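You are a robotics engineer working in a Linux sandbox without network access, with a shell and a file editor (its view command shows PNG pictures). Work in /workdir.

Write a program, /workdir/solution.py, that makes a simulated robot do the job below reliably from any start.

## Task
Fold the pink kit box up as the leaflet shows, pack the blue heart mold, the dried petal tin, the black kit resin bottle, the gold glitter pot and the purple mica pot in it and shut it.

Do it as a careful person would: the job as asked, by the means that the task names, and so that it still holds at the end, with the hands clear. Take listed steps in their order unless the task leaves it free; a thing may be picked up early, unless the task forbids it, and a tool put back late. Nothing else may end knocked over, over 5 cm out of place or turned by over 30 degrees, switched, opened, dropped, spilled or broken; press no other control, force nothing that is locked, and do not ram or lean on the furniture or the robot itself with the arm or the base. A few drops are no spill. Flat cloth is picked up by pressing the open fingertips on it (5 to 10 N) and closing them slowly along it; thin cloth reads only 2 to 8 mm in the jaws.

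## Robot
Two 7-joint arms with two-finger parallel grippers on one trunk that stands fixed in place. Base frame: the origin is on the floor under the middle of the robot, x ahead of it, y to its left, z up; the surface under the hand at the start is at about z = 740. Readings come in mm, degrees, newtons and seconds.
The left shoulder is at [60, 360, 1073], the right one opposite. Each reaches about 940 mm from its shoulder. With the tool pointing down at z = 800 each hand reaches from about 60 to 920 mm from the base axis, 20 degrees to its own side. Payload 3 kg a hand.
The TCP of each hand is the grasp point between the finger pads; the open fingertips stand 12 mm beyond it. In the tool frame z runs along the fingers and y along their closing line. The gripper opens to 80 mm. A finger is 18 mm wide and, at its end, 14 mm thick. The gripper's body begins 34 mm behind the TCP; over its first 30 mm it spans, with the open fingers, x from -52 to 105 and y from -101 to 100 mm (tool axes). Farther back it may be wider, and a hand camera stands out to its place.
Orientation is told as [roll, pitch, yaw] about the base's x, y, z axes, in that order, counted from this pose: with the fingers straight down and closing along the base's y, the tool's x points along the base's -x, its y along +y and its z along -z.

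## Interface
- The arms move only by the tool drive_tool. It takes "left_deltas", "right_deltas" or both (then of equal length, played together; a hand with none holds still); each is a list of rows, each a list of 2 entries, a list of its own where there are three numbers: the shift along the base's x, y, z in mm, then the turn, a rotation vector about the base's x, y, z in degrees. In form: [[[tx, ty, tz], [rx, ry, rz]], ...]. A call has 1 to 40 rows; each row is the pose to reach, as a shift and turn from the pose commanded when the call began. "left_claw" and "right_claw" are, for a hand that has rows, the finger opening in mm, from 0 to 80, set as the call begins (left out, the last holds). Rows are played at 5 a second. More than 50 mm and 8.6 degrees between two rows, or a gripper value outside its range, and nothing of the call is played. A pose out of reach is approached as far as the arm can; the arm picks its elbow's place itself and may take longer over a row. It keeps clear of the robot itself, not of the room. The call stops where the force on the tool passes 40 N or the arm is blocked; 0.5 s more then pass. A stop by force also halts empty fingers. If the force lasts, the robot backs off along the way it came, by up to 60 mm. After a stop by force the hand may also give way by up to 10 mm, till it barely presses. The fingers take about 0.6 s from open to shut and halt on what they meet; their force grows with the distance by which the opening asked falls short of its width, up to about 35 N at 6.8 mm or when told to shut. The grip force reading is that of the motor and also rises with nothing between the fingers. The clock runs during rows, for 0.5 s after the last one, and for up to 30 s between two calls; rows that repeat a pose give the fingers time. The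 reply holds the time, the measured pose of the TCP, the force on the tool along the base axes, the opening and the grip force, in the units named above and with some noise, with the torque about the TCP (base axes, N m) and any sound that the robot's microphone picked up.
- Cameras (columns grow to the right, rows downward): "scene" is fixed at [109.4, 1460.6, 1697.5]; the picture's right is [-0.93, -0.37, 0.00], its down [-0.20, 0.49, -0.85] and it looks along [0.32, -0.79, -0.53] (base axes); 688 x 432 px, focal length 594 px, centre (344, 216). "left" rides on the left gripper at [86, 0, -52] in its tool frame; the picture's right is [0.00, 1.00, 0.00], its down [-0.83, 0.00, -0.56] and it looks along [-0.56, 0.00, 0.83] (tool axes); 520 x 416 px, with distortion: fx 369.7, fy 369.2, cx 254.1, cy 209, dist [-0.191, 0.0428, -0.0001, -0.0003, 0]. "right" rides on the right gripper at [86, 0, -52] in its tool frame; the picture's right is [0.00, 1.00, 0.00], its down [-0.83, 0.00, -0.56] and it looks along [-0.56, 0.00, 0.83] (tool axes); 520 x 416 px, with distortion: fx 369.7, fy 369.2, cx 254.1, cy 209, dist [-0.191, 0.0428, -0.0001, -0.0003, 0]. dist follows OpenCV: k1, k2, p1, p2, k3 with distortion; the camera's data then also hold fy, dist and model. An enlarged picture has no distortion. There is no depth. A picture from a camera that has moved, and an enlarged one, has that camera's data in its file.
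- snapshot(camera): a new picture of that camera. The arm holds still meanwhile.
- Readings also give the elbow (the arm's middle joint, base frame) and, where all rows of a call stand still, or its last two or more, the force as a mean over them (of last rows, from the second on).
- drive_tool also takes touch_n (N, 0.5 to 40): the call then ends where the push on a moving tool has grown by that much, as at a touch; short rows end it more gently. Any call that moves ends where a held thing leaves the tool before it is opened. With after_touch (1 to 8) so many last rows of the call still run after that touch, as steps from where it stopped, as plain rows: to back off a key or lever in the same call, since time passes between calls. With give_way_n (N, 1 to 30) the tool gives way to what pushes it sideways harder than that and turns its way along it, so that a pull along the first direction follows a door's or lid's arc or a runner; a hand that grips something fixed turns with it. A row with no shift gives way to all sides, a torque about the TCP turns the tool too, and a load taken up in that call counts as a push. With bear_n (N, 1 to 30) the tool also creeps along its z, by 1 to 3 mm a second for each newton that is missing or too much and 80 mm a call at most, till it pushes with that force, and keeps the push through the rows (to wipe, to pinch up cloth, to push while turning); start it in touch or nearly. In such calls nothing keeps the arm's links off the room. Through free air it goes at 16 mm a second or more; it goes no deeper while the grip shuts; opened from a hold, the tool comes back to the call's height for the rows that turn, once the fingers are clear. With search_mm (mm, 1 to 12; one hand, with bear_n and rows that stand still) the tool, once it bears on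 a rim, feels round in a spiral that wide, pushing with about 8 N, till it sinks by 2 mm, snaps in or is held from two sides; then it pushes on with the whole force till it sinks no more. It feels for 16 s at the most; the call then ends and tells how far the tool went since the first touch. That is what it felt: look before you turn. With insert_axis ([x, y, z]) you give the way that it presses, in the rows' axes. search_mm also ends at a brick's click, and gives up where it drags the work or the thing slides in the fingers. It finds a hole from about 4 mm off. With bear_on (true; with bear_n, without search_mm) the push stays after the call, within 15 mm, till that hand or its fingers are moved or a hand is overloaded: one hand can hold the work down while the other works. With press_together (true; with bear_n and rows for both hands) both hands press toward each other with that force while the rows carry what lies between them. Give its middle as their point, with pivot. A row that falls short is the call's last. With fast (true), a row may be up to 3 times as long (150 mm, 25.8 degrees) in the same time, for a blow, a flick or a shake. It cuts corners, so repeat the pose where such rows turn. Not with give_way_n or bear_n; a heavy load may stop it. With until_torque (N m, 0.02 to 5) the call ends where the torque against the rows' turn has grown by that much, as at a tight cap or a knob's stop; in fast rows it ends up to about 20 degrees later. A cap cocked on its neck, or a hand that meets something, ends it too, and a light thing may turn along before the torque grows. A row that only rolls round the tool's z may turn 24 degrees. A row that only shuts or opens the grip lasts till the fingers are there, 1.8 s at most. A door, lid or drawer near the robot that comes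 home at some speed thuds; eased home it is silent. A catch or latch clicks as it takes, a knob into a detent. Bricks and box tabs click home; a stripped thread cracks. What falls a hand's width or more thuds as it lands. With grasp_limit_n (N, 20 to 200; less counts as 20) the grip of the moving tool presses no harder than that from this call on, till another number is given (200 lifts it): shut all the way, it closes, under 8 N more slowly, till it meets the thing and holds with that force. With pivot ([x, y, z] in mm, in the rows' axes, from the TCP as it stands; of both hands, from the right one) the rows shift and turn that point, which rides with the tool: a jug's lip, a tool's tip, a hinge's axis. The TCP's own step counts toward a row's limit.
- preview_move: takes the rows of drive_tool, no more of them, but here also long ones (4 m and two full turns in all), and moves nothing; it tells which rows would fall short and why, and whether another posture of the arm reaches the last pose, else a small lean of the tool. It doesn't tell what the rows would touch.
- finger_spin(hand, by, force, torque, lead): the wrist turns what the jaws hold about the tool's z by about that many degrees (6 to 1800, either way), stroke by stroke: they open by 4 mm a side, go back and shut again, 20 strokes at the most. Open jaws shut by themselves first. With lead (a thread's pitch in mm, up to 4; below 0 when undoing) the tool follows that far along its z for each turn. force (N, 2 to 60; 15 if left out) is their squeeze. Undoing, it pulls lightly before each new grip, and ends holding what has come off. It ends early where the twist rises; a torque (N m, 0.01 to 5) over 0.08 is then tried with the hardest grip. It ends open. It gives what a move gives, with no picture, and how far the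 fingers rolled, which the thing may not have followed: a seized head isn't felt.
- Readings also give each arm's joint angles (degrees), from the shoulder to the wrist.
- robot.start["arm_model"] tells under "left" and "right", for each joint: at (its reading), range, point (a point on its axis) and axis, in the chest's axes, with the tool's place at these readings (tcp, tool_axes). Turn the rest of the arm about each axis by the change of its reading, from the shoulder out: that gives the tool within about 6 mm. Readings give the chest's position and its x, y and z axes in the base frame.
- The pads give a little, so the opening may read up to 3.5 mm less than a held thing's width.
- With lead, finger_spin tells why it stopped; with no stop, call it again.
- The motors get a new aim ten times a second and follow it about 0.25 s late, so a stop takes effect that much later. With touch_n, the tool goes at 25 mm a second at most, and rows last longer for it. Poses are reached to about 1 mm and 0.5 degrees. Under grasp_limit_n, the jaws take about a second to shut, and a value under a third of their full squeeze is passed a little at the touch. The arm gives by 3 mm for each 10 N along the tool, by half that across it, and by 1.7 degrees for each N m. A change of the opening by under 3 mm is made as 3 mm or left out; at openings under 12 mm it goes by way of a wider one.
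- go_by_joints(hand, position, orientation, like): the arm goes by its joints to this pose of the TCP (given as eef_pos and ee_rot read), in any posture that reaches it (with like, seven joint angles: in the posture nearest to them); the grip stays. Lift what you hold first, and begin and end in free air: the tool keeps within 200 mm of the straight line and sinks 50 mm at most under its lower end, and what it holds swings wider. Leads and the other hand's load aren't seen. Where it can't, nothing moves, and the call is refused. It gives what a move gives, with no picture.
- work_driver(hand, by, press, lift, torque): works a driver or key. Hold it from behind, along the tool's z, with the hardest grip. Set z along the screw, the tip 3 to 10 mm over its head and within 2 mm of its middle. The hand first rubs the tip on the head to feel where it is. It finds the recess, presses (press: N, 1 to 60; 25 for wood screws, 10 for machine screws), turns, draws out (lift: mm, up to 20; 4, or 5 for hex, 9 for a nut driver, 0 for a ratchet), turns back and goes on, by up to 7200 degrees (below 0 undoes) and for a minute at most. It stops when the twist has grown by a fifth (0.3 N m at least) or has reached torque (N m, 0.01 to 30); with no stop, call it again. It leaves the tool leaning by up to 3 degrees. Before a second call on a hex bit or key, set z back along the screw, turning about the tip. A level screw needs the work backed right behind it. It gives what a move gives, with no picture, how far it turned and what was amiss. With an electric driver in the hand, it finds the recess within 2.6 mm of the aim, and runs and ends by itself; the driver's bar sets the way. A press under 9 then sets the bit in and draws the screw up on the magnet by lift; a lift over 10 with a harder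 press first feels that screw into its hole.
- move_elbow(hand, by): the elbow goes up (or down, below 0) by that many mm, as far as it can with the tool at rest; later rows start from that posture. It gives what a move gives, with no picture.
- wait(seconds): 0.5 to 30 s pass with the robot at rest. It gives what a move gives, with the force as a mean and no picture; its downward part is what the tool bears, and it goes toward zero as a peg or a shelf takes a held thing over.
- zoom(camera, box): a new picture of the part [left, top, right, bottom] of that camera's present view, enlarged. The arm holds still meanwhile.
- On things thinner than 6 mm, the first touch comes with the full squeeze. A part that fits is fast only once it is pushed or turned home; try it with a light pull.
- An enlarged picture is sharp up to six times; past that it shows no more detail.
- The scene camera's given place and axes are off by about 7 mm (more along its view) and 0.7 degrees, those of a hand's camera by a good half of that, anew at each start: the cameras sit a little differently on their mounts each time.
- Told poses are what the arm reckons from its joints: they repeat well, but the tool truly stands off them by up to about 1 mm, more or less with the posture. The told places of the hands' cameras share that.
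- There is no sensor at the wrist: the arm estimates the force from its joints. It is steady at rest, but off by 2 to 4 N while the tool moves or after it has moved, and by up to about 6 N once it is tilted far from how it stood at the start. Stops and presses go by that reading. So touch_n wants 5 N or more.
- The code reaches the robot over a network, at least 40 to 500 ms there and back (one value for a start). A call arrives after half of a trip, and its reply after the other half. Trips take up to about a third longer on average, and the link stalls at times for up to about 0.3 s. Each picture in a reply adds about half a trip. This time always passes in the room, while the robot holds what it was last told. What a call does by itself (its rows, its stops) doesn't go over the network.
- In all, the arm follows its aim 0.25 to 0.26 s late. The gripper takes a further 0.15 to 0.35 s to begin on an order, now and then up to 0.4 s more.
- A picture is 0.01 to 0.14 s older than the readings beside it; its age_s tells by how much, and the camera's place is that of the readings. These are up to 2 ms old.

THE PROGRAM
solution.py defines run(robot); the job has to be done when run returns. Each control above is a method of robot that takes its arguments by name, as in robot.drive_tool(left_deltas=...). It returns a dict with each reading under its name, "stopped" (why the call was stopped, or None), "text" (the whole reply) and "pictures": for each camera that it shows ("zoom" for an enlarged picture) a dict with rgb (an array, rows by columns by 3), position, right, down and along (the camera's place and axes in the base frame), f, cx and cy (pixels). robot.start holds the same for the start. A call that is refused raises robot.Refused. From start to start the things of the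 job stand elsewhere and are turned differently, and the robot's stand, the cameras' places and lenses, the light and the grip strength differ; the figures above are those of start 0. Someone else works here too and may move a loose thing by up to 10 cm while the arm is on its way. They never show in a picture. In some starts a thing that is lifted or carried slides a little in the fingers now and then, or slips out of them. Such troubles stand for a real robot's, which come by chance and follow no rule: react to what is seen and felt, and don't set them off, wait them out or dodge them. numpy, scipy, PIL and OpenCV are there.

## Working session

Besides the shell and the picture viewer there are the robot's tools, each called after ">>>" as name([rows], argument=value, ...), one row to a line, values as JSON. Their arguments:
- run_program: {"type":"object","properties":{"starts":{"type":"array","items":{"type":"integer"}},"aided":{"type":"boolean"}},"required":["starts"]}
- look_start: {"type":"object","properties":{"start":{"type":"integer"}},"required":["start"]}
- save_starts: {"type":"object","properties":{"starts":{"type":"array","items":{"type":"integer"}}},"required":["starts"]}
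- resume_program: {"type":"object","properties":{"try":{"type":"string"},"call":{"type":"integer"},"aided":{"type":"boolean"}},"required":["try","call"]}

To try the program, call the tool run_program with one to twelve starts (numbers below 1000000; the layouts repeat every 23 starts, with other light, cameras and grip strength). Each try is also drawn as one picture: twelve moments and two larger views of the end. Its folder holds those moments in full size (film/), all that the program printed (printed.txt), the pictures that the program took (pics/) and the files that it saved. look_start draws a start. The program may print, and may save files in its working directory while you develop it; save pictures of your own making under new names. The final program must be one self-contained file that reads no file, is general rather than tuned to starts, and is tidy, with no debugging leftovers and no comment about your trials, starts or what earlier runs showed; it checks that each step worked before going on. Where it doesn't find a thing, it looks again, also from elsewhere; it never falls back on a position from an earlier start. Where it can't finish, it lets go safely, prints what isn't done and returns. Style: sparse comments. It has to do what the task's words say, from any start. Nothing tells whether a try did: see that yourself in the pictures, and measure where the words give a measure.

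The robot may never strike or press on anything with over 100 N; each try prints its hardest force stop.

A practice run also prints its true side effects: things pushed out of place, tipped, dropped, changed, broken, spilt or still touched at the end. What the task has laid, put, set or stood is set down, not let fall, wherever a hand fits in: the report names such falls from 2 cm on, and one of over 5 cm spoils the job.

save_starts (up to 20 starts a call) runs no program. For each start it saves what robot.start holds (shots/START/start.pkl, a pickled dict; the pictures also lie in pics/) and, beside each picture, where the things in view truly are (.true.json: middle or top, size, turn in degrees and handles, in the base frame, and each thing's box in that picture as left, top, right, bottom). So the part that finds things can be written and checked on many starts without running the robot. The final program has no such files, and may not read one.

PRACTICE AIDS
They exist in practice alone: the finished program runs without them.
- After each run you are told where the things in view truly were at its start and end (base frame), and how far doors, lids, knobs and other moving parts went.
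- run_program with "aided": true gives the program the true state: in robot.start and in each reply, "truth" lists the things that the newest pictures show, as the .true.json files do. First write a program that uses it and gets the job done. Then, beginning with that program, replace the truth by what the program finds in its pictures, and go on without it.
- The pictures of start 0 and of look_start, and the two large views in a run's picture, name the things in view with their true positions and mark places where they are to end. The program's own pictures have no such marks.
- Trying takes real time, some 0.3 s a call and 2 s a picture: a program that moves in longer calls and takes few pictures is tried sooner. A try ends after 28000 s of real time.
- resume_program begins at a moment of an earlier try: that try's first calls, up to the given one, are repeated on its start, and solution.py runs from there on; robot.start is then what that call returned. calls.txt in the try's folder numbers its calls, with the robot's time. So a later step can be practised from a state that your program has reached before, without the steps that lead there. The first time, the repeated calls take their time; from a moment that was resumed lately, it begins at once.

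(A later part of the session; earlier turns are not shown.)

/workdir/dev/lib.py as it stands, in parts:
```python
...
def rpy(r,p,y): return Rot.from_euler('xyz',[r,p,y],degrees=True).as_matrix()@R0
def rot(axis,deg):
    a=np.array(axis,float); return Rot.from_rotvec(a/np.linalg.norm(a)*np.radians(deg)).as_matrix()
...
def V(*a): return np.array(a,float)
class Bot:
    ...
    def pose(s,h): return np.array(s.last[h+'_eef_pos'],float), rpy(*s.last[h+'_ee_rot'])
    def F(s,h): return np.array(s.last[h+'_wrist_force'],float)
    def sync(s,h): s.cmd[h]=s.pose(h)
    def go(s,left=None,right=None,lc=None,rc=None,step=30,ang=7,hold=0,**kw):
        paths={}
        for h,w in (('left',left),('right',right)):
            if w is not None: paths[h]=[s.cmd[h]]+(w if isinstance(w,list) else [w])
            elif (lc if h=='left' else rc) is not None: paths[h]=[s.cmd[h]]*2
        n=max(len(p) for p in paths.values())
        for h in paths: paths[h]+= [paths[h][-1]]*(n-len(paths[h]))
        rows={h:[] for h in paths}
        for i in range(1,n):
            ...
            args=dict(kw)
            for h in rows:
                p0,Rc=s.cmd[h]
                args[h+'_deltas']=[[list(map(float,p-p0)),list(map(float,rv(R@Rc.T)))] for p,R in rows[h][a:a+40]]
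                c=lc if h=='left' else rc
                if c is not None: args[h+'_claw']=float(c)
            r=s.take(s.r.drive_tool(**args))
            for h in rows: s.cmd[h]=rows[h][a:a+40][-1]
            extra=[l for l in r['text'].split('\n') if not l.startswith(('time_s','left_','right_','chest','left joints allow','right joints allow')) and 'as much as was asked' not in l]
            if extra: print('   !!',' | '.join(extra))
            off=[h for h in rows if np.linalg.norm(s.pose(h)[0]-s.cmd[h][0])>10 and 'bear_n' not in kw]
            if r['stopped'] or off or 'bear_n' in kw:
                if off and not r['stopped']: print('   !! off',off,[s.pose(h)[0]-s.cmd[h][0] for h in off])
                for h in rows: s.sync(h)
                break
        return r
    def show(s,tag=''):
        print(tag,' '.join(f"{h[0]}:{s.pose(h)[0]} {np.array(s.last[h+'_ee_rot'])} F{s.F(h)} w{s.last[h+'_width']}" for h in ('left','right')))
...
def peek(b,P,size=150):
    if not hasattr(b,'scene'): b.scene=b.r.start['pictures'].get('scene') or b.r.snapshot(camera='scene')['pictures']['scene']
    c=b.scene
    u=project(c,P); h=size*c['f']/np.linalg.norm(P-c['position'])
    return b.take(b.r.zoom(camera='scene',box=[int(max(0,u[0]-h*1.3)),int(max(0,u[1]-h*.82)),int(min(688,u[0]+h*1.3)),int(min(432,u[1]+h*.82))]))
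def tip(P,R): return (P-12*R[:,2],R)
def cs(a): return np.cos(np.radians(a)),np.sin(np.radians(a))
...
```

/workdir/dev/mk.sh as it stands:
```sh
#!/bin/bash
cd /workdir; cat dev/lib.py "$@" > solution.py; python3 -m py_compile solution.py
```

View /workdir/pics/a.png

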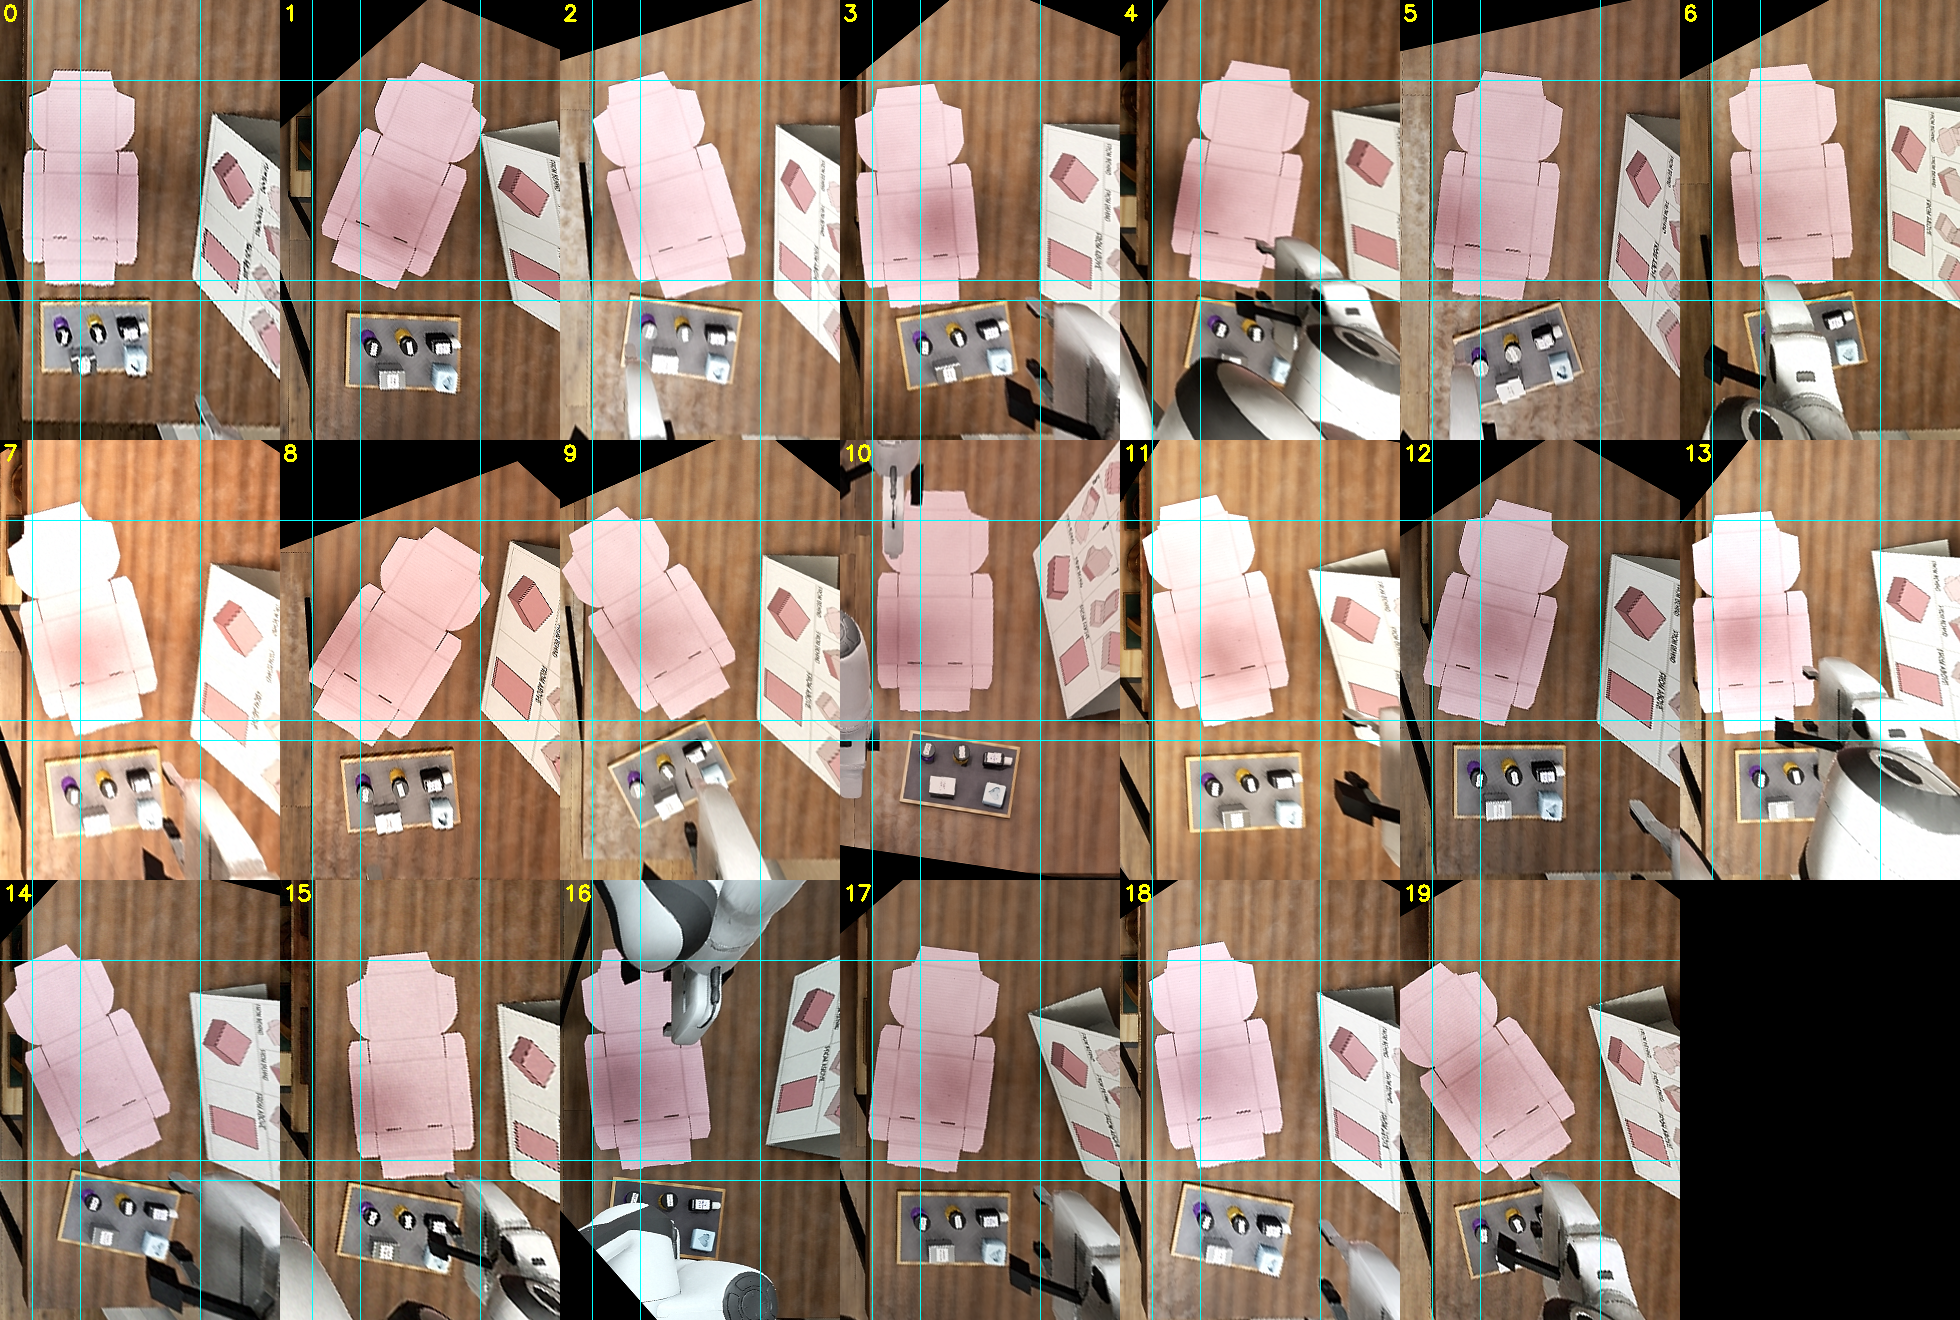

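```bash
cd /workdir
python3 - <<'E'
s=open('dev/lib.py').read()
s=s.replace("'right joints allow'))","'right joints allow','stops so far'))")
s=s.replace("            if r['stopped'] or off or 'bear_n' in kw:","            if 'bear_n' in kw and not r['stopped']:\n                for h in rows: s.sync(h)\n                continue\n            if r['stopped'] or off:")
s+='''
class Box:
    def __init__(s,c,yaw): s.c=V(c[0],c[1],740.); s.yaw=yaw; s.R=rot(Z,yaw)
    def P(s,x,y,z=0): return s.c+s.R@V(x,y,z)
    def loc(s,P): return s.R.T@(P-s.c)
    def H(s,x,y,z,yaw=0,lx=0,ly=0,off=(0,0)):
        """fingertip centre (plus off in tool x,y) at x,y,z; hand top leans toward +x by lx, +y by ly"""
        R=s.R@rot(Y,lx)@rot(X,-ly)@rpy(0,0,yaw)
        return (s.P(x,y,z)-12*R[:,2]-off[0]*R[:,0]-off[1]*R[:,1],R)
PIV={'back wall':(0,86.6),'right side':(91.5,0),'left side':(-91.5,0),'front wall':(0,-86.6)}
def truebox(b,r=None):
    T={t['name'].replace('pink kit box ',''):t for t in (r or b.last)['truth']}
    t=b.truth['pink kit box']; A=[(0,0)];B=[t['centre'][:2]]
    for k,v in PIV.items():
        if k in T: A.append(v);B.append(T[k]['pivot'][:2])
    A=np.array(A,float);B=np.array(B,float); yaw=t['yaw']
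    if len(A)>=4:
        a=A-A.mean(0);c=B-B.mean(0); yaw=(yaw+2*np.degrees(np.arctan2((a[:,0]*c[:,1]-a[:,1]*c[:,0]).sum(),(a*c).sum())))/3
    return Box((B-A@rot(Z,yaw)[:2,:2].T).mean(0),yaw)
SH={'left side':'LS','right side':'RS','left front ear':'LF','right front ear':'RF','left back ear':'LB','right back ear':'RB','front wall':'FW','wall top':'WT','inner wall':'IW','back wall':'BW','lid':'LID','left lid wing':'LW','right lid wing':'RW','lid flap':'FL'}
def rep(b,tag,keys='',h=None):
    now={SH[t['name'][13:]]:t['now'] for t in b.last['truth'] if 'now' in t}
    B=truebox(b)
    print(tag,' '.join(f"{k}={now[k]:.0f}" for k in (keys.split() or SH.values()) if k in now),f"box {B.c[0]:.0f},{B.c[1]:.0f},{B.yaw:.1f} t{b.truth['pink kit box']['tilt']}",b.F(h) if h else '')
def up(b,h,dz): p,R=b.cmd[h]; return (p+V(0,0,dz),R)
def at_z(pose,z): p,R=pose; return (V(p[0],p[1],z),R)
def travel(b,z=850,lc=None,rc=None,**to):
    w={h:[at_z(b.cmd[h],max(z,b.cmd[h][0][2])),at_z(t,max(z,t[0][2])),t] for h,t in to.items()}
    return b.go(lc=lc,rc=rc,step=40,ang=8,hold=1,**w)
def press(b,h,n=28): return b.go(**{h:b.cmd[h]},hold=5,bear_n=n,bear_on=True)
def unpress(b,h,dz=40):
    b.go(**{h:up(b,h,dz)},hold=1); b.sync(h)
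def shot(b,B,x=0,y=0,z=30,size=130): return peek(b,B.P(x,y,z),size)
'''
open('dev/lib.py','w').write(s)
E
cat > dev/steps.py <<'E'
def drag(b,G):
    for it in range(4):
        B=truebox(b)
        e=np.linalg.norm(B.P(0,-150)-G.P(0,-150)),np.linalg.norm(B.P(0,220)-G.P(0,220))
        if max(e)<8: break
        pl,pr=(0,220),(0,-120)
        L=lambda B,z: tip(B.P(*pl,z),rpy(0,-15,0))
        R=lambda B,z: tip(B.P(*pr,z),rpy(0,-15,35))
        travel(b,z=800,left=L(B,9),right=R(B,9),lc=0,rc=0)
        b.go(left=b.cmd['left'],right=b.cmd['right'],hold=4,bear_n=8)
        dl=G.P(*pl)-B.P(*pl); dr=G.P(*pr)-B.P(*pr)
        b.go(left=(b.cmd['left'][0]+dl,b.cmd['left'][1]),right=(b.cmd['right'][0]+dr,b.cmd['right'][1]),step=15,bear_n=8,hold=1)
        print(b.F('left'),b.F('right'))
        b.go(left=up(b,'left',30),right=up(b,'right',30),hold=1); b.sync('left'); b.sync('right')
        rep(b,'drag','LS')
def sides(b):
    B=truebox(b)
    travel(b,right=B.H(0,-65,6),rc=60,left=B.H(165,70,12,-90),lc=0)
    press(b,'right')
    for s in (1,-1):
        B=truebox(b)
        at=lambda a,r,dz=0: B.H(s*(91.5+13.3+r*cs(a)[0]),70,r*cs(a)[1]+dz,-90)
        travel(b,z=830,left=at(0,60,-0.5))
        b.go(left=[at(0,49,-0.5)]+[at(a,48.5) for a in (10,20,30,45)]+[at(60,48),at(75,46,-1),at(90,44)],step=3,hold=1)
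        rep(b,'90','LS RS','left')
        b.go(left=[at(a,44,2) for a in (100,110,120,130,138)],step=4,hold=2)
        rep(b,'over','LS RS LF RF LB RB','left')
        b.go(left=[at(a,46,2) for a in (120,100,80,60)],step=10)
        rep(b,'rest','LS RS LF RF LB RB','left')
    unpress(b,'right',80)
def ear(b,h,s,f,yaw,ly,end=(92,42)):
    B=truebox(b)
    H=lambda x,y,z=36: B.H(s*x,f*y,z,yaw,0,ly)
    travel(b,z=840,**{h:H(135,122),h[0]+'c':0})
    b.go(**{h:[H(100,126),H(75,118),H(60,100),H(58,75),H(70,52)]},step=8,hold=1)
    rep(b,'ear mid','LS RS LF RF LB RB',h)
    b.go(**{h:H(*end)},step=5,hold=2)
    rep(b,'ear end','LS RS LF RF LB RB',h)
    b.go(**{h:[H(66,46),H(55,46,80)]},step=10,hold=2)
    rep(b,'ear rest','LS RS LF RF LB RB',h)
def ears(b):
    B=truebox(b)
    travel(b,left=B.H(0,150,6),lc=70); press(b,'left')
    for s in (1,-1): ear(b,'right',s,-1,90,-15)
    unpress(b,'left',90)
    travel(b,right=B.H(0,-140,6),rc=70); press(b,'right')
    for s in (1,-1): ear(b,'left',s,1,-90,0)
    unpress(b,'right',90)
E
cat > dev/e1.py <<'E'
def run(robot):
    b=Bot(robot)
    drag(b,Box((595,215),-8))
    sides(b)
    ears(b)
    shot(b,truebox(b),size=170)
E
dev/mk.sh dev/steps.py dev/e1.py
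```

```text
(no output)
```

>>> run_program(starts=[1], aided=true)

```text
start 1: the program ran to its end; ended at 138 s after 50 calls; force stops 1, the hardest at 40 N; side effects: none; picture: runs/012_start1/film.png
truly, at the start (base frame, mm): pink kit box middle [666.0, 219.0, 741.0], turned -22.0 degrees; blue heart mold middle [776.0, -189.0, 757.0], turned -96.0 degrees; pink kit box inside top [667.0, 221.0, 743.0], turned -22.0 degrees; dried petal tin middle [646.0, -187.0, 757.0], turned -88.0 degrees; black kit resin bottle middle [772.0, -104.0, 758.0], turned -87.0 degrees; gold glitter pot middle [682.0, -102.0, 759.0], turned -81.0 degrees; purple mica pot middle [597.0, -107.0, 759.0], turned -99.0 degrees; kit goods board middle [687.0, -145.0, 744.0], turned -91.0 degrees; pink kit box front wall middle [623.0, 114.0, 741.0], turned to -0.0 degrees (shut 90.0, open 0.0); pink kit box left side middle [557.0, 264.0, 741.0], turned to 0.0 degrees (shut 90.0, open 0.0); pink kit box wall top middle [612.0, 87.0, 741.0], turned to -0.0 degrees (shut 90.0, open 0.0); pink kit box left front ear middle [514.0, 160.0, 741.0], turned to -0.0 degrees (shut 90.0, open 0.0); pink kit box right side middle [776.0, 174.0, 741.0], turned to 0.0 degrees (shut 90.0, open 0.0); pink kit box inner wall middle [601.0, 59.0, 741.0], turned to -0.0 degrees (shut 90.0, open 0.0); pink kit box back wall middle [709.0, 324.0, 741.0], turned to -0.0 degrees (shut 90.0, open 0.0); pink kit box right front ear middle [733.0, 70.0, 741.0], turned to -0.0 degrees (shut 90.0, open 0.0)
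truly, at the end (base frame, mm): pink kit box middle [602.0, 219.0, 742.0], turned -10.0 degrees; blue heart mold middle [776.0, -189.0, 757.0], turned -96.0 degrees; pink kit box inside top [602.0, 220.0, 743.0], turned -10.0 degrees; black kit resin bottle middle [772.0, -104.0, 758.0], turned -87.0 degrees; gold glitter pot middle [682.0, -102.0, 759.0], turned -81.0 degrees; purple mica pot middle [597.0, -107.0, 759.0], turned -99.0 degrees; pink kit box wall top middle [578.0, 77.0, 742.0], turned to -0.0 degrees (shut 90.0, open 0.0); pink kit box front wall middle [583.0, 107.0, 742.0], turned to 0.0 degrees (shut 90.0, open 0.0); pink kit box inner wall middle [573.0, 48.0, 742.0], turned to 0.0 degrees (shut 90.0, open 0.0); pink kit box left side middle [485.0, 238.0, 742.0], turned to 0.0 degrees (shut 90.0, open 0.0); pink kit box back wall middle [621.0, 330.0, 742.0], turned to -0.0 degrees (shut 90.0, open 0.0); pink kit box left back ear middle [504.0, 349.0, 742.0], turned to 0.2 degrees (shut 90.0, open 0.0); pink kit box right front ear middle [700.0, 88.0, 742.0], turned to 0.0 degrees (shut 90.0, open 0.0); pink kit box left front ear middle [467.0, 127.0, 742.0], turned to 0.0 degrees (shut 90.0, open 0.0); pink kit box right side middle [718.0, 199.0, 742.0], turned to 1.0 degrees (shut 90.0, open 0.0); pink kit box lid middle [638.0, 437.0, 741.0], turned to 0.0 degrees (shut 90.0, open 0.0)
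truly, parts that move: pink kit box front wall turns from 90 (shut) to 0 (open) degrees: -0 at the start, -0.1 to -0 on the way, 0 at the end; pink kit box left side turns from 90 (shut) to 0 (open) degrees: 0 at the start, 0 to 0.1 on the way, 0 at the end; pink kit box wall top turns from 90 (shut) to 0 (open) degrees: -0 at the start, -0.1 to 1.3 on the way, -0 at the end; pink kit box left front ear turns from 90 (shut) to 0 (open) degrees: -0 at the start, -0 to -0 on the way, 0 at the end; pink kit box right side turns from 90 (shut) to 0 (open) degrees: 0 at the start, 0 to 1.1 on the way, 1 at the end; pink kit box inner wall turns from 90 (shut) to 0 (open) degrees: -0 at the start, -0 to 0.1 on the way, 0 at the end; pink kit box back wall turns from 90 (shut) to 0 (open) degrees: -0 at the start, -0.1 to -0 on the way, -0 at the end; pink kit box right front ear turns from 90 (shut) to 0 (open) degrees: -0 at the start, -0 to 0.1 on the way, 0 at the end
[ 9.9 -4.8 19.4] [ 4.5  5.4 11.2]
   !! off ['left'] [array([ -6.1,   1.7, -11.2])]
drag  box 614,219,-15.0 t0 
[ 6.8 -1.6 15.6] [1.8 3.7 7.9]
   !! off ['left'] [array([ -5.5,   0.3, -10. ])]
drag  box 603,217,-12.0 t0 
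[ 7.6 -1.5 12.2] [-1.5  5.1  8.1]
drag  box 601,217,-10.0 t0 
[ 5.4 -0.4  8.4] [-2.   1.8  6.9]
drag  box 599,217,-10.0 t0 
   !! stopped in row 2 (right hand): the force on the tool passed its limit at 40 N (the readings are from after the stop); the commanded pose is now the measured one
90 LS=0 RS=1 box 595,218,-9.3 t0 [ 0.3 -0.3 -1.2]
over LS=0 RS=1 LF=0 RF=0 RB=0 box 596,218,-9.3 t0 [ 0.  -0.4 -0.6]
rest LS=0 RS=1 LF=0 RF=0 RB=0 box 596,218,-9.2 t0 [-1.1 -1.  -0.4]
90 LS=0 RS=1 box 600,218,-9.7 t0 [-1.9 -0.8 -0.5]
over LS=0 RS=1 LF=0 RF=0 LB=0 box 600,218,-9.3 t0 [ 0.3 -1.   1.1]
rest LS=0 RS=1 LF=0 RF=0 LB=0 box 601,218,-9.3 t0 [-0.8  0.8  0. ]
ear mid RS=1 RF=0 LB=0 RB=0 box 601,218,-9.4 t0 [0.7 0.9 0.6]
ear end RS=1 RF=0 LB=0 RB=0 box 601,218,-9.4 t0 [-0.4  0.2 -1.9]
ear rest RS=1 RF=0 LB=0 RB=0 box 601,218,-9.4 t0 [ 1.   1.1 -0.7]
ear mid LS=0 LF=0 LB=0 RB=0 box 602,218,-9.3 t0 [-1.7  1.6 -0.8]
ear end LS=0 LF=0 LB=0 RB=0 box 602,218,-9.3 t0 [-1.3  2.3  0.7]
ear rest LS=0 LF=0 LB=0 RB=0 box 602,218,-9.3 t0 [ 0.5  0.8 -0.8]
   !! off ['left'] [array([ -1.2,  -0.4, -12.2])]
ear mid RS=1 LF=0 RF=0 RB=0 box 602,219,-9.2 t0 [-1.4  1.   0.6]
ear end LS=0 RS=1 LF=0 RF=0 RB=0 box 602,219,-9.3 t0 [-1.9  0.  -0.4]
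ear rest LS=0 RS=1 LF=0 RF=0 RB=0 box 602,219,-9.3 t0 [-1.2 -0.7 -1.1]
ear mid LS=0 RS=1 LF=0 RF=0 LB=0 box 602,219,-9.3 t0 [-0.6 -0.7  0.6]
ear end LS=0 RS=1 LF=0 RF=0 LB=0 box 602,219,-9.4 t0 [-0.5  0.6  0.5]
ear rest LS=0 RS=1 LF=0 RF=0 LB=0 box 602,219,-9.4 t0 [-0.6  0.   0.3]
   !! off ['right'] [array([ -1. ,  -1. , -14.8])]
```

```bash
cd /workdir
python3 - <<'E'
s=open('dev/lib.py').read()
s=s.replace("def press(b,h,n=28): return b.go(**{h:b.cmd[h]},hold=5,bear_n=n,bear_on=True)","""def touch(b,h,d=20,n=6): b.go(**{h:up(b,h,-d)},step=3,touch_n=n); return b.pose(h)[0][2]
def press(b,h,n=24):
    touch(b,h)
    return b.go(**{h:b.cmd[h]},hold=5,bear_n=n,bear_on=True)""")
s=s.replace("    b.go(**{h:up(b,h,dz)},hold=1); b.sync(h)","    b.go(**{h:up(b,h,dz)},hold=1,quiet=True); b.sync(h)")
s=s.replace("hold=0,**kw):","hold=0,quiet=False,**kw):").replace("if off and not r['stopped']:","if off and not r['stopped'] and not quiet:")
open('dev/lib.py','w').write(s)
s=open('dev/steps.py').read()
a=s.index('def drag'); e=s.index('def ear(')
s='''def side(b,s):
    B=truebox(b)
    travel(b,right=B.H(-10,-65,10),rc=60,left=B.H(s*110,70,12,-90),lc=0)
    press(b,'right')
    z0=touch(b,'left')-12-743
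    B=truebox(b)
    at=lambda a,r,dz=0: B.H(s*(91.5+13.3+r*cs(a)[0]),70,r*cs(a)[1]+dz+z0,-90)
    b.go(left=[up(b,'left',8),at(0,60,11),at(0,60,-0.5)],step=15)
    b.go(left=[at(0,49,-0.5)]+[at(a,48.5) for a in (10,20,30,45)]+[at(60,48),at(75,46,-1),at(90,44)],step=3,hold=1)
    rep(b,f'z0 {z0:.1f} 90','LS RS','left')
    b.go(left=[at(a,44,2) for a in (100,110,120,130,138)],step=4,hold=2)
    rep(b,'over','LS RS LF RF LB RB','left')
    b.go(left=[at(a,46,2) for a in (120,100,80,60)],step=10)
    rep(b,'rest','LS RS LF RF LB RB','left')
def slide(b,G):
    B=truebox(b)
    b.go(left=[up(b,'left',40),B.H(-97,65,80,-90)],lc=50)
    b.go(left=B.H(-97,65,28,-90),step=15)
    b.go(left=B.H(-91.5,65,28,-90),lc=0,step=2,hold=3)
    print(b.last['left_width'])
    unpress(b,'right',90)
    b.go(left=G.H(-91.5,65,28,-90),step=8,ang=2,hold=1)
    rep(b,'slid','LS','left')
    b.go(lc=40,hold=3); b.go(left=up(b,'left',60))
'''+s[e:]
open('dev/steps.py','w').write(s)
E
cat > dev/e1.py <<'E'
def run(robot):
    b=Bot(robot)
    side(b,-1)
    slide(b,Box((595,215),-8))
    side(b,1)
    unpress(b,'right',90)
    ears(b)
    shot(b,truebox(b),size=170)
E
dev/mk.sh dev/steps.py dev/e1.py
```

```text
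(no output)
```

>>> run_program(starts=[1], aided=true)

```text
start 1: the program ran to its end; ended at 145 s after 49 calls; force stops 4, the hardest at 54 N; side effects: none; picture: runs/013_start1/film.png
truly, at the start (base frame, mm): pink kit box middle [666.0, 219.0, 741.0], turned -22.0 degrees; blue heart mold middle [776.0, -189.0, 757.0], turned -96.0 degrees; pink kit box inside top [667.0, 221.0, 743.0], turned -22.0 degrees; dried petal tin middle [646.0, -187.0, 757.0], turned -88.0 degrees; black kit resin bottle middle [772.0, -104.0, 758.0], turned -87.0 degrees; gold glitter pot middle [682.0, -102.0, 759.0], turned -81.0 degrees; purple mica pot middle [597.0, -107.0, 759.0], turned -99.0 degrees; kit goods board middle [687.0, -145.0, 744.0], turned -91.0 degrees; pink kit box front wall middle [623.0, 114.0, 741.0], turned to -0.0 degrees (shut 90.0, open 0.0); pink kit box left side middle [557.0, 264.0, 741.0], turned to 0.0 degrees (shut 90.0, open 0.0); pink kit box wall top middle [612.0, 87.0, 741.0], turned to -0.0 degrees (shut 90.0, open 0.0); pink kit box left front ear middle [514.0, 160.0, 741.0], turned to -0.0 degrees (shut 90.0, open 0.0); pink kit box right side middle [776.0, 174.0, 741.0], turned to 0.0 degrees (shut 90.0, open 0.0); pink kit box inner wall middle [601.0, 59.0, 741.0], turned to -0.0 degrees (shut 90.0, open 0.0); pink kit box back wall middle [709.0, 324.0, 741.0], turned to -0.0 degrees (shut 90.0, open 0.0); pink kit box right front ear middle [733.0, 70.0, 741.0], turned to -0.0 degrees (shut 90.0, open 0.0)
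truly, at the end (base frame, mm): pink kit box middle [674.0, 220.0, 742.0], turned -22.0 degrees; blue heart mold middle [776.0, -189.0, 757.0], turned -96.0 degrees; pink kit box inside top [675.0, 221.0, 743.0], turned -22.0 degrees; dried petal tin middle [646.0, -187.0, 757.0], turned -88.0 degrees; black kit resin bottle middle [772.0, -104.0, 758.0], turned -87.0 degrees; gold glitter pot middle [682.0, -102.0, 759.0], turned -81.0 degrees; purple mica pot middle [597.0, -107.0, 759.0], turned -99.0 degrees; pink kit box wall top middle [621.0, 87.0, 742.0], turned to 0.0 degrees (shut 90.0, open 0.0); pink kit box inner wall middle [610.0, 59.0, 742.0], turned to -0.0 degrees (shut 90.0, open 0.0); pink kit box front wall middle [632.0, 114.0, 742.0], turned to 0.0 degrees (shut 90.0, open 0.0); pink kit box left side middle [564.0, 263.0, 742.0], turned to 0.7 degrees (shut 90.0, open 0.0); pink kit box back wall middle [716.0, 325.0, 742.0], turned to -0.0 degrees (shut 90.0, open 0.0); pink kit box left back ear middle [606.0, 368.0, 742.0], turned to 0.0 degrees (shut 90.0, open 0.0); pink kit box right front ear middle [742.0, 71.0, 742.0], turned to 0.2 degrees (shut 90.0, open 0.0); pink kit box right side middle [784.0, 176.0, 742.0], turned to 0.2 degrees (shut 90.0, open 0.0); pink kit box lid middle [756.0, 425.0, 741.0], turned to 0.0 degrees (shut 90.0, open 0.0)
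truly, parts that move: pink kit box front wall turns from 90 (shut) to 0 (open) degrees: -0 at the start, -0 to -0 on the way, 0 at the end; pink kit box left side turns from 90 (shut) to 0 (open) degrees: 0 at the start, 0 to 0.8 on the way, 0.7 at the end; pink kit box wall top turns from 90 (shut) to 0 (open) degrees: -0 at the start, -0 to -0 on the way, 0 at the end; pink kit box left front ear turns from 90 (shut) to 0 (open) degrees: -0 at the start, -0 to -0 on the way, 0 at the end; pink kit box right side turns from 90 (shut) to 0 (open) degrees: 0 at the start, 0 to 0.2 on the way, 0.2 at the end; pink kit box inner wall turns from 90 (shut) to 0 (open) degrees: -0 at the start, -0 to -0 on the way, -0 at the end; pink kit box back wall turns from 90 (shut) to 0 (open) degrees: -0 at the start, -0.2 to -0 on the way, -0 at the end; pink kit box right front ear turns from 90 (shut) to 0 (open) degrees: -0 at the start, -0 to 0.3 on the way, 0.2 at the end
   !! stopped in row 6 (left hand): the force on the tool passed its limit at 40 N (the readings are from after the stop); the commanded pose is now the measured one
z0 0.7 90 LS=1 RS=0 box 673,218,-22.0 t0 [-1.5  0.3  0. ]
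over LS=1 RS=0 LF=0 RF=0 LB=0 box 673,218,-22.0 t0 [-2.   0.7 -0.3]
rest LS=1 RS=0 LF=0 RF=0 LB=0 box 673,218,-22.0 t0 [-0.2 -0.9  0.6]
0.0
slid LS=1 box 673,219,-22.0 t0 [-0.7 -0.2 -0.9]
   !! stopped in row 5 (right hand): the force on the tool passed its limit at 54 N (the readings are from after the stop) (hand on the other arm); the commanded pose is now the measured one
   !! stopped in row 11 (left hand): the force on the tool passed its limit at 47 N (the readings are from after the stop) (hand on the other arm); the commanded pose is now the measured one
   !! stopped in row 23 (left hand): the force on the tool passed its limit at 40 N (the readings are from after the stop) (hand on the other arm); the commanded pose is now the measured one
z0 73.7 90 LS=1 RS=0 box 673,219,-22.0 t0 [-1.5 -0.1 -1. ]
over LS=1 RS=0 LF=0 RF=0 RB=0 box 673,219,-22.0 t0 [-0.6  0.5  0.5]
rest LS=1 RS=0 LF=0 RF=0 RB=0 box 673,219,-22.0 t0 [-2.6 -1.1  0.9]
ear mid RS=0 RF=0 LB=0 RB=0 box 673,219,-21.9 t0 [-0.9  1.2 -1. ]
   !! right hand out of reach, approached as far as the arm can: row 5 (row 5: the arm is stretched; short by 4.0 mm and 0.0 degrees)
ear end RS=0 RF=0 LB=0 RB=0 box 673,219,-21.9 t0 [-0.2  1.9  0.8]
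ear rest RS=0 RF=0 LB=0 RB=0 box 673,219,-21.9 t0 [ 1.  -1.4 -0.7]
ear mid LS=1 LF=0 LB=0 RB=0 box 673,219,-22.0 t0 [0.2 0.1 1.2]
ear end LS=1 LF=0 LB=0 RB=0 box 673,219,-22.0 t0 [ 1.6  0.5 -0.7]
ear rest LS=1 LF=0 LB=0 RB=0 box 673,218,-22.0 t0 [ 0.2 -0.6 -0.9]
ear mid LS=1 RS=0 LF=0 RF=0 RB=0 box 674,220,-21.8 t0 [-1.5  1.1  0.7]
ear end LS=1 RS=0 LF=0 RF=0 RB=0 box 674,220,-21.8 t0 [-0.7  0.2 -0.7]
ear rest LS=1 RS=0 LF=0 RF=0 RB=0 box 674,220,-21.8 t0 [-0.7  0.  -0.9]
ear mid LS=1 LF=0 RF=0 LB=0 box 674,220,-21.8 t0 [ 0.3  1.2 -0.1]
ear end LS=1 RS=0 LF=0 RF=0 LB=0 box 674,220,-21.8 t0 [ 0.5 -0.9  0.8]
ear rest LS=1 RS=0 LF=0 RF=0 LB=0 box 674,220,-21.8 t0 [-0.8  0.3  0.2]
```

```bash
cd /workdir; head -7 runs/013_start1/calls.txt; cat > dev/e1.py <<'E'
def run(robot):
    b=Bot(robot); s=-1
    B=truebox(b); print(B.c,B.yaw); b.show()
    z0=0.7
    at=lambda a,r,dz=0: B.H(s*(91.5+13.3+r*cs(a)[0]),70,r*cs(a)[1]+dz+z0,-90)
    for a,r,dz in ((0,56,-.5),(0,53,-.5),(0,51,-.5),(0,49,-.5),(3,48.5,0),(6,48.5,0),(10,48.5,0)):
        b.go(left=at(a,r,dz),step=3,hold=1); rep(b,f'{a} {r} {B.loc(b.pose("left")[0])} {b.F("right")}','LS','left')
    shot(b,B,-143,70,0,50)
E
dev/mk.sh dev/steps.py dev/e1.py
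```

```text
1 5.8 s drive_tool
2 7.5 s drive_tool
3 9.6 s drive_tool
4 11.4 s drive_tool
5 13.7 s drive_tool
6 21.3 s drive_tool
7 24.5 s drive_tool
```

>>> resume_program(try="013_start1", call=5, aided=true)

```text
start 1: the program ran to its end; ended at 24 s after 9 calls; force stops 1, the hardest at 40 N; side effects: kit box is still touched; kit box front is still touched; picture: runs/014_start1/film.png
truly, at the start (base frame, mm): pink kit box middle [666.0, 219.0, 741.0], turned -22.0 degrees; blue heart mold middle [776.0, -189.0, 757.0], turned -96.0 degrees; pink kit box inside top [667.0, 221.0, 743.0], turned -22.0 degrees; dried petal tin middle [646.0, -187.0, 757.0], turned -88.0 degrees; black kit resin bottle middle [772.0, -104.0, 758.0], turned -87.0 degrees; gold glitter pot middle [682.0, -102.0, 759.0], turned -81.0 degrees; purple mica pot middle [597.0, -107.0, 759.0], turned -99.0 degrees; kit goods board middle [687.0, -145.0, 744.0], turned -91.0 degrees; pink kit box front wall middle [623.0, 114.0, 741.0], turned to -0.0 degrees (shut 90.0, open 0.0); pink kit box left side middle [557.0, 264.0, 741.0], turned to 0.0 degrees (shut 90.0, open 0.0); pink kit box wall top middle [612.0, 87.0, 741.0], turned to -0.0 degrees (shut 90.0, open 0.0); pink kit box left front ear middle [514.0, 160.0, 741.0], turned to -0.0 degrees (shut 90.0, open 0.0); pink kit box right side middle [776.0, 174.0, 741.0], turned to 0.0 degrees (shut 90.0, open 0.0); pink kit box inner wall middle [601.0, 59.0, 741.0], turned to -0.0 degrees (shut 90.0, open 0.0); pink kit box back wall middle [709.0, 324.0, 741.0], turned to -0.0 degrees (shut 90.0, open 0.0); pink kit box right front ear middle [733.0, 70.0, 741.0], turned to -0.0 degrees (shut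 90.0, open 0.0)
truly, at the end (base frame, mm): pink kit box middle [673.0, 219.0, 742.0], turned -22.0 degrees; blue heart mold middle [776.0, -189.0, 757.0], turned -96.0 degrees; pink kit box inside top [674.0, 220.0, 743.0], turned -22.0 degrees; black kit resin bottle middle [772.0, -104.0, 758.0], turned -87.0 degrees; gold glitter pot middle [682.0, -102.0, 759.0], turned -81.0 degrees; purple mica pot middle [597.0, -107.0, 759.0], turned -99.0 degrees; pink kit box front wall middle [631.0, 113.0, 741.0], turned to 0.1 degrees (shut 90.0, open 0.0); pink kit box left back ear middle [605.0, 367.0, 742.0], turned to 0.0 degrees (shut 90.0, open 0.0); pink kit box wall top middle [620.0, 86.0, 742.0], turned to 0.0 degrees (shut 90.0, open 0.0); pink kit box left side middle [563.0, 262.0, 742.0], turned to 1.3 degrees (shut 90.0, open 0.0); pink kit box inner wall middle [609.0, 58.0, 742.0], turned to -0.0 degrees (shut 90.0, open 0.0); pink kit box left front ear middle [522.0, 158.0, 742.0], turned to 0.0 degrees (shut 90.0, open 0.0); pink kit box right front ear middle [741.0, 70.0, 742.0], turned to 0.1 degrees (shut 90.0, open 0.0); pink kit box right side middle [783.0, 175.0, 742.0], turned to 0.1 degrees (shut 90.0, open 0.0); pink kit box left lid wing middle [657.0, 467.0, 742.0], turned to 0.0 degrees (shut 90.0, open 0.0); pink kit box back wall middle [715.0, 324.0, 742.0], turned to -0.2 degrees (shut 90.0, open 0.0)
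truly, parts that move: pink kit box front wall turns from 90 (shut) to 0 (open) degrees: -0 at the start, -0 to 0.1 on the way, 0.1 at the end; pink kit box left side turns from 90 (shut) to 0 (open) degrees: 0 at the start, 0 to 1.5 on the way, 1.3 at the end; pink kit box wall top turns from 90 (shut) to 0 (open) degrees: -0 at the start, -0 to -0 on the way, 0 at the end; pink kit box left front ear turns from 90 (shut) to 0 (open) degrees: -0 at the start, -0 to -0 on the way, 0 at the end; pink kit box right side turns from 90 (shut) to 0 (open) degrees: 0 at the start, 0 to 0.1 on the way, 0.1 at the end; pink kit box inner wall turns from 90 (shut) to 0 (open) degrees: -0 at the start, -0 to -0 on the way, -0 at the end; pink kit box back wall turns from 90 (shut) to 0 (open) degrees: -0 at the start, -0.2 to -0 on the way, -0.2 at the end; pink kit box right front ear turns from 90 (shut) to 0 (open) degrees: -0 at the start, -0 to 0.1 on the way, 0.1 at the end
[667.4 220.3 740. ] -22.091720581652282
 l:[541.7 348.1 752.6] [  -0.2   -0.2 -112.2] F[-1.5 -0.2  1.3] w0.0 r:[633.7 163.7 755.6] [  0.2   0.2 -22.5] F[-1.4 -0.2  1.7] w59.8
0 56 [-161.8   69.9   12.7] [-2.1 -0.4  1.8] LS=0 box 667,220,-22.1 t0 [-2.9  2.1  2.5]
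0 53 [-158.7   70.1   12.7] [-2.   0.2  1.5] LS=0 box 667,220,-22.1 t0 [-3.5  0.1  3.4]
0 51 [-156.5   70.1   12.7] [-1.6  0.   1.7] LS=-0 box 669,220,-22.1 t0 [-4.9  2.2  4.2]
0 49 [-154.3   69.9   12.3] [-2.  -0.2  1.4] LS=0 box 671,219,-22.0 t0 [-4.8  1.5  3.3]
3 48.5 [-153.1   69.6   14.7] [-1.3  0.5  2. ] LS=2 box 673,219,-21.8 t0 [-2.7  0.2 -0.7]
6 48.5 [-153.2   69.9   16.9] [-1.6  0.3  2. ] LS=1 box 673,219,-21.7 t0 [-1.2  0.3 -0.5]
10 48.5 [-153.2   70.    20.8] [-1.6 -0.1  1.8] LS=1 box 673,219,-21.8 t0 [-1.3  0.6 -0.6]
```

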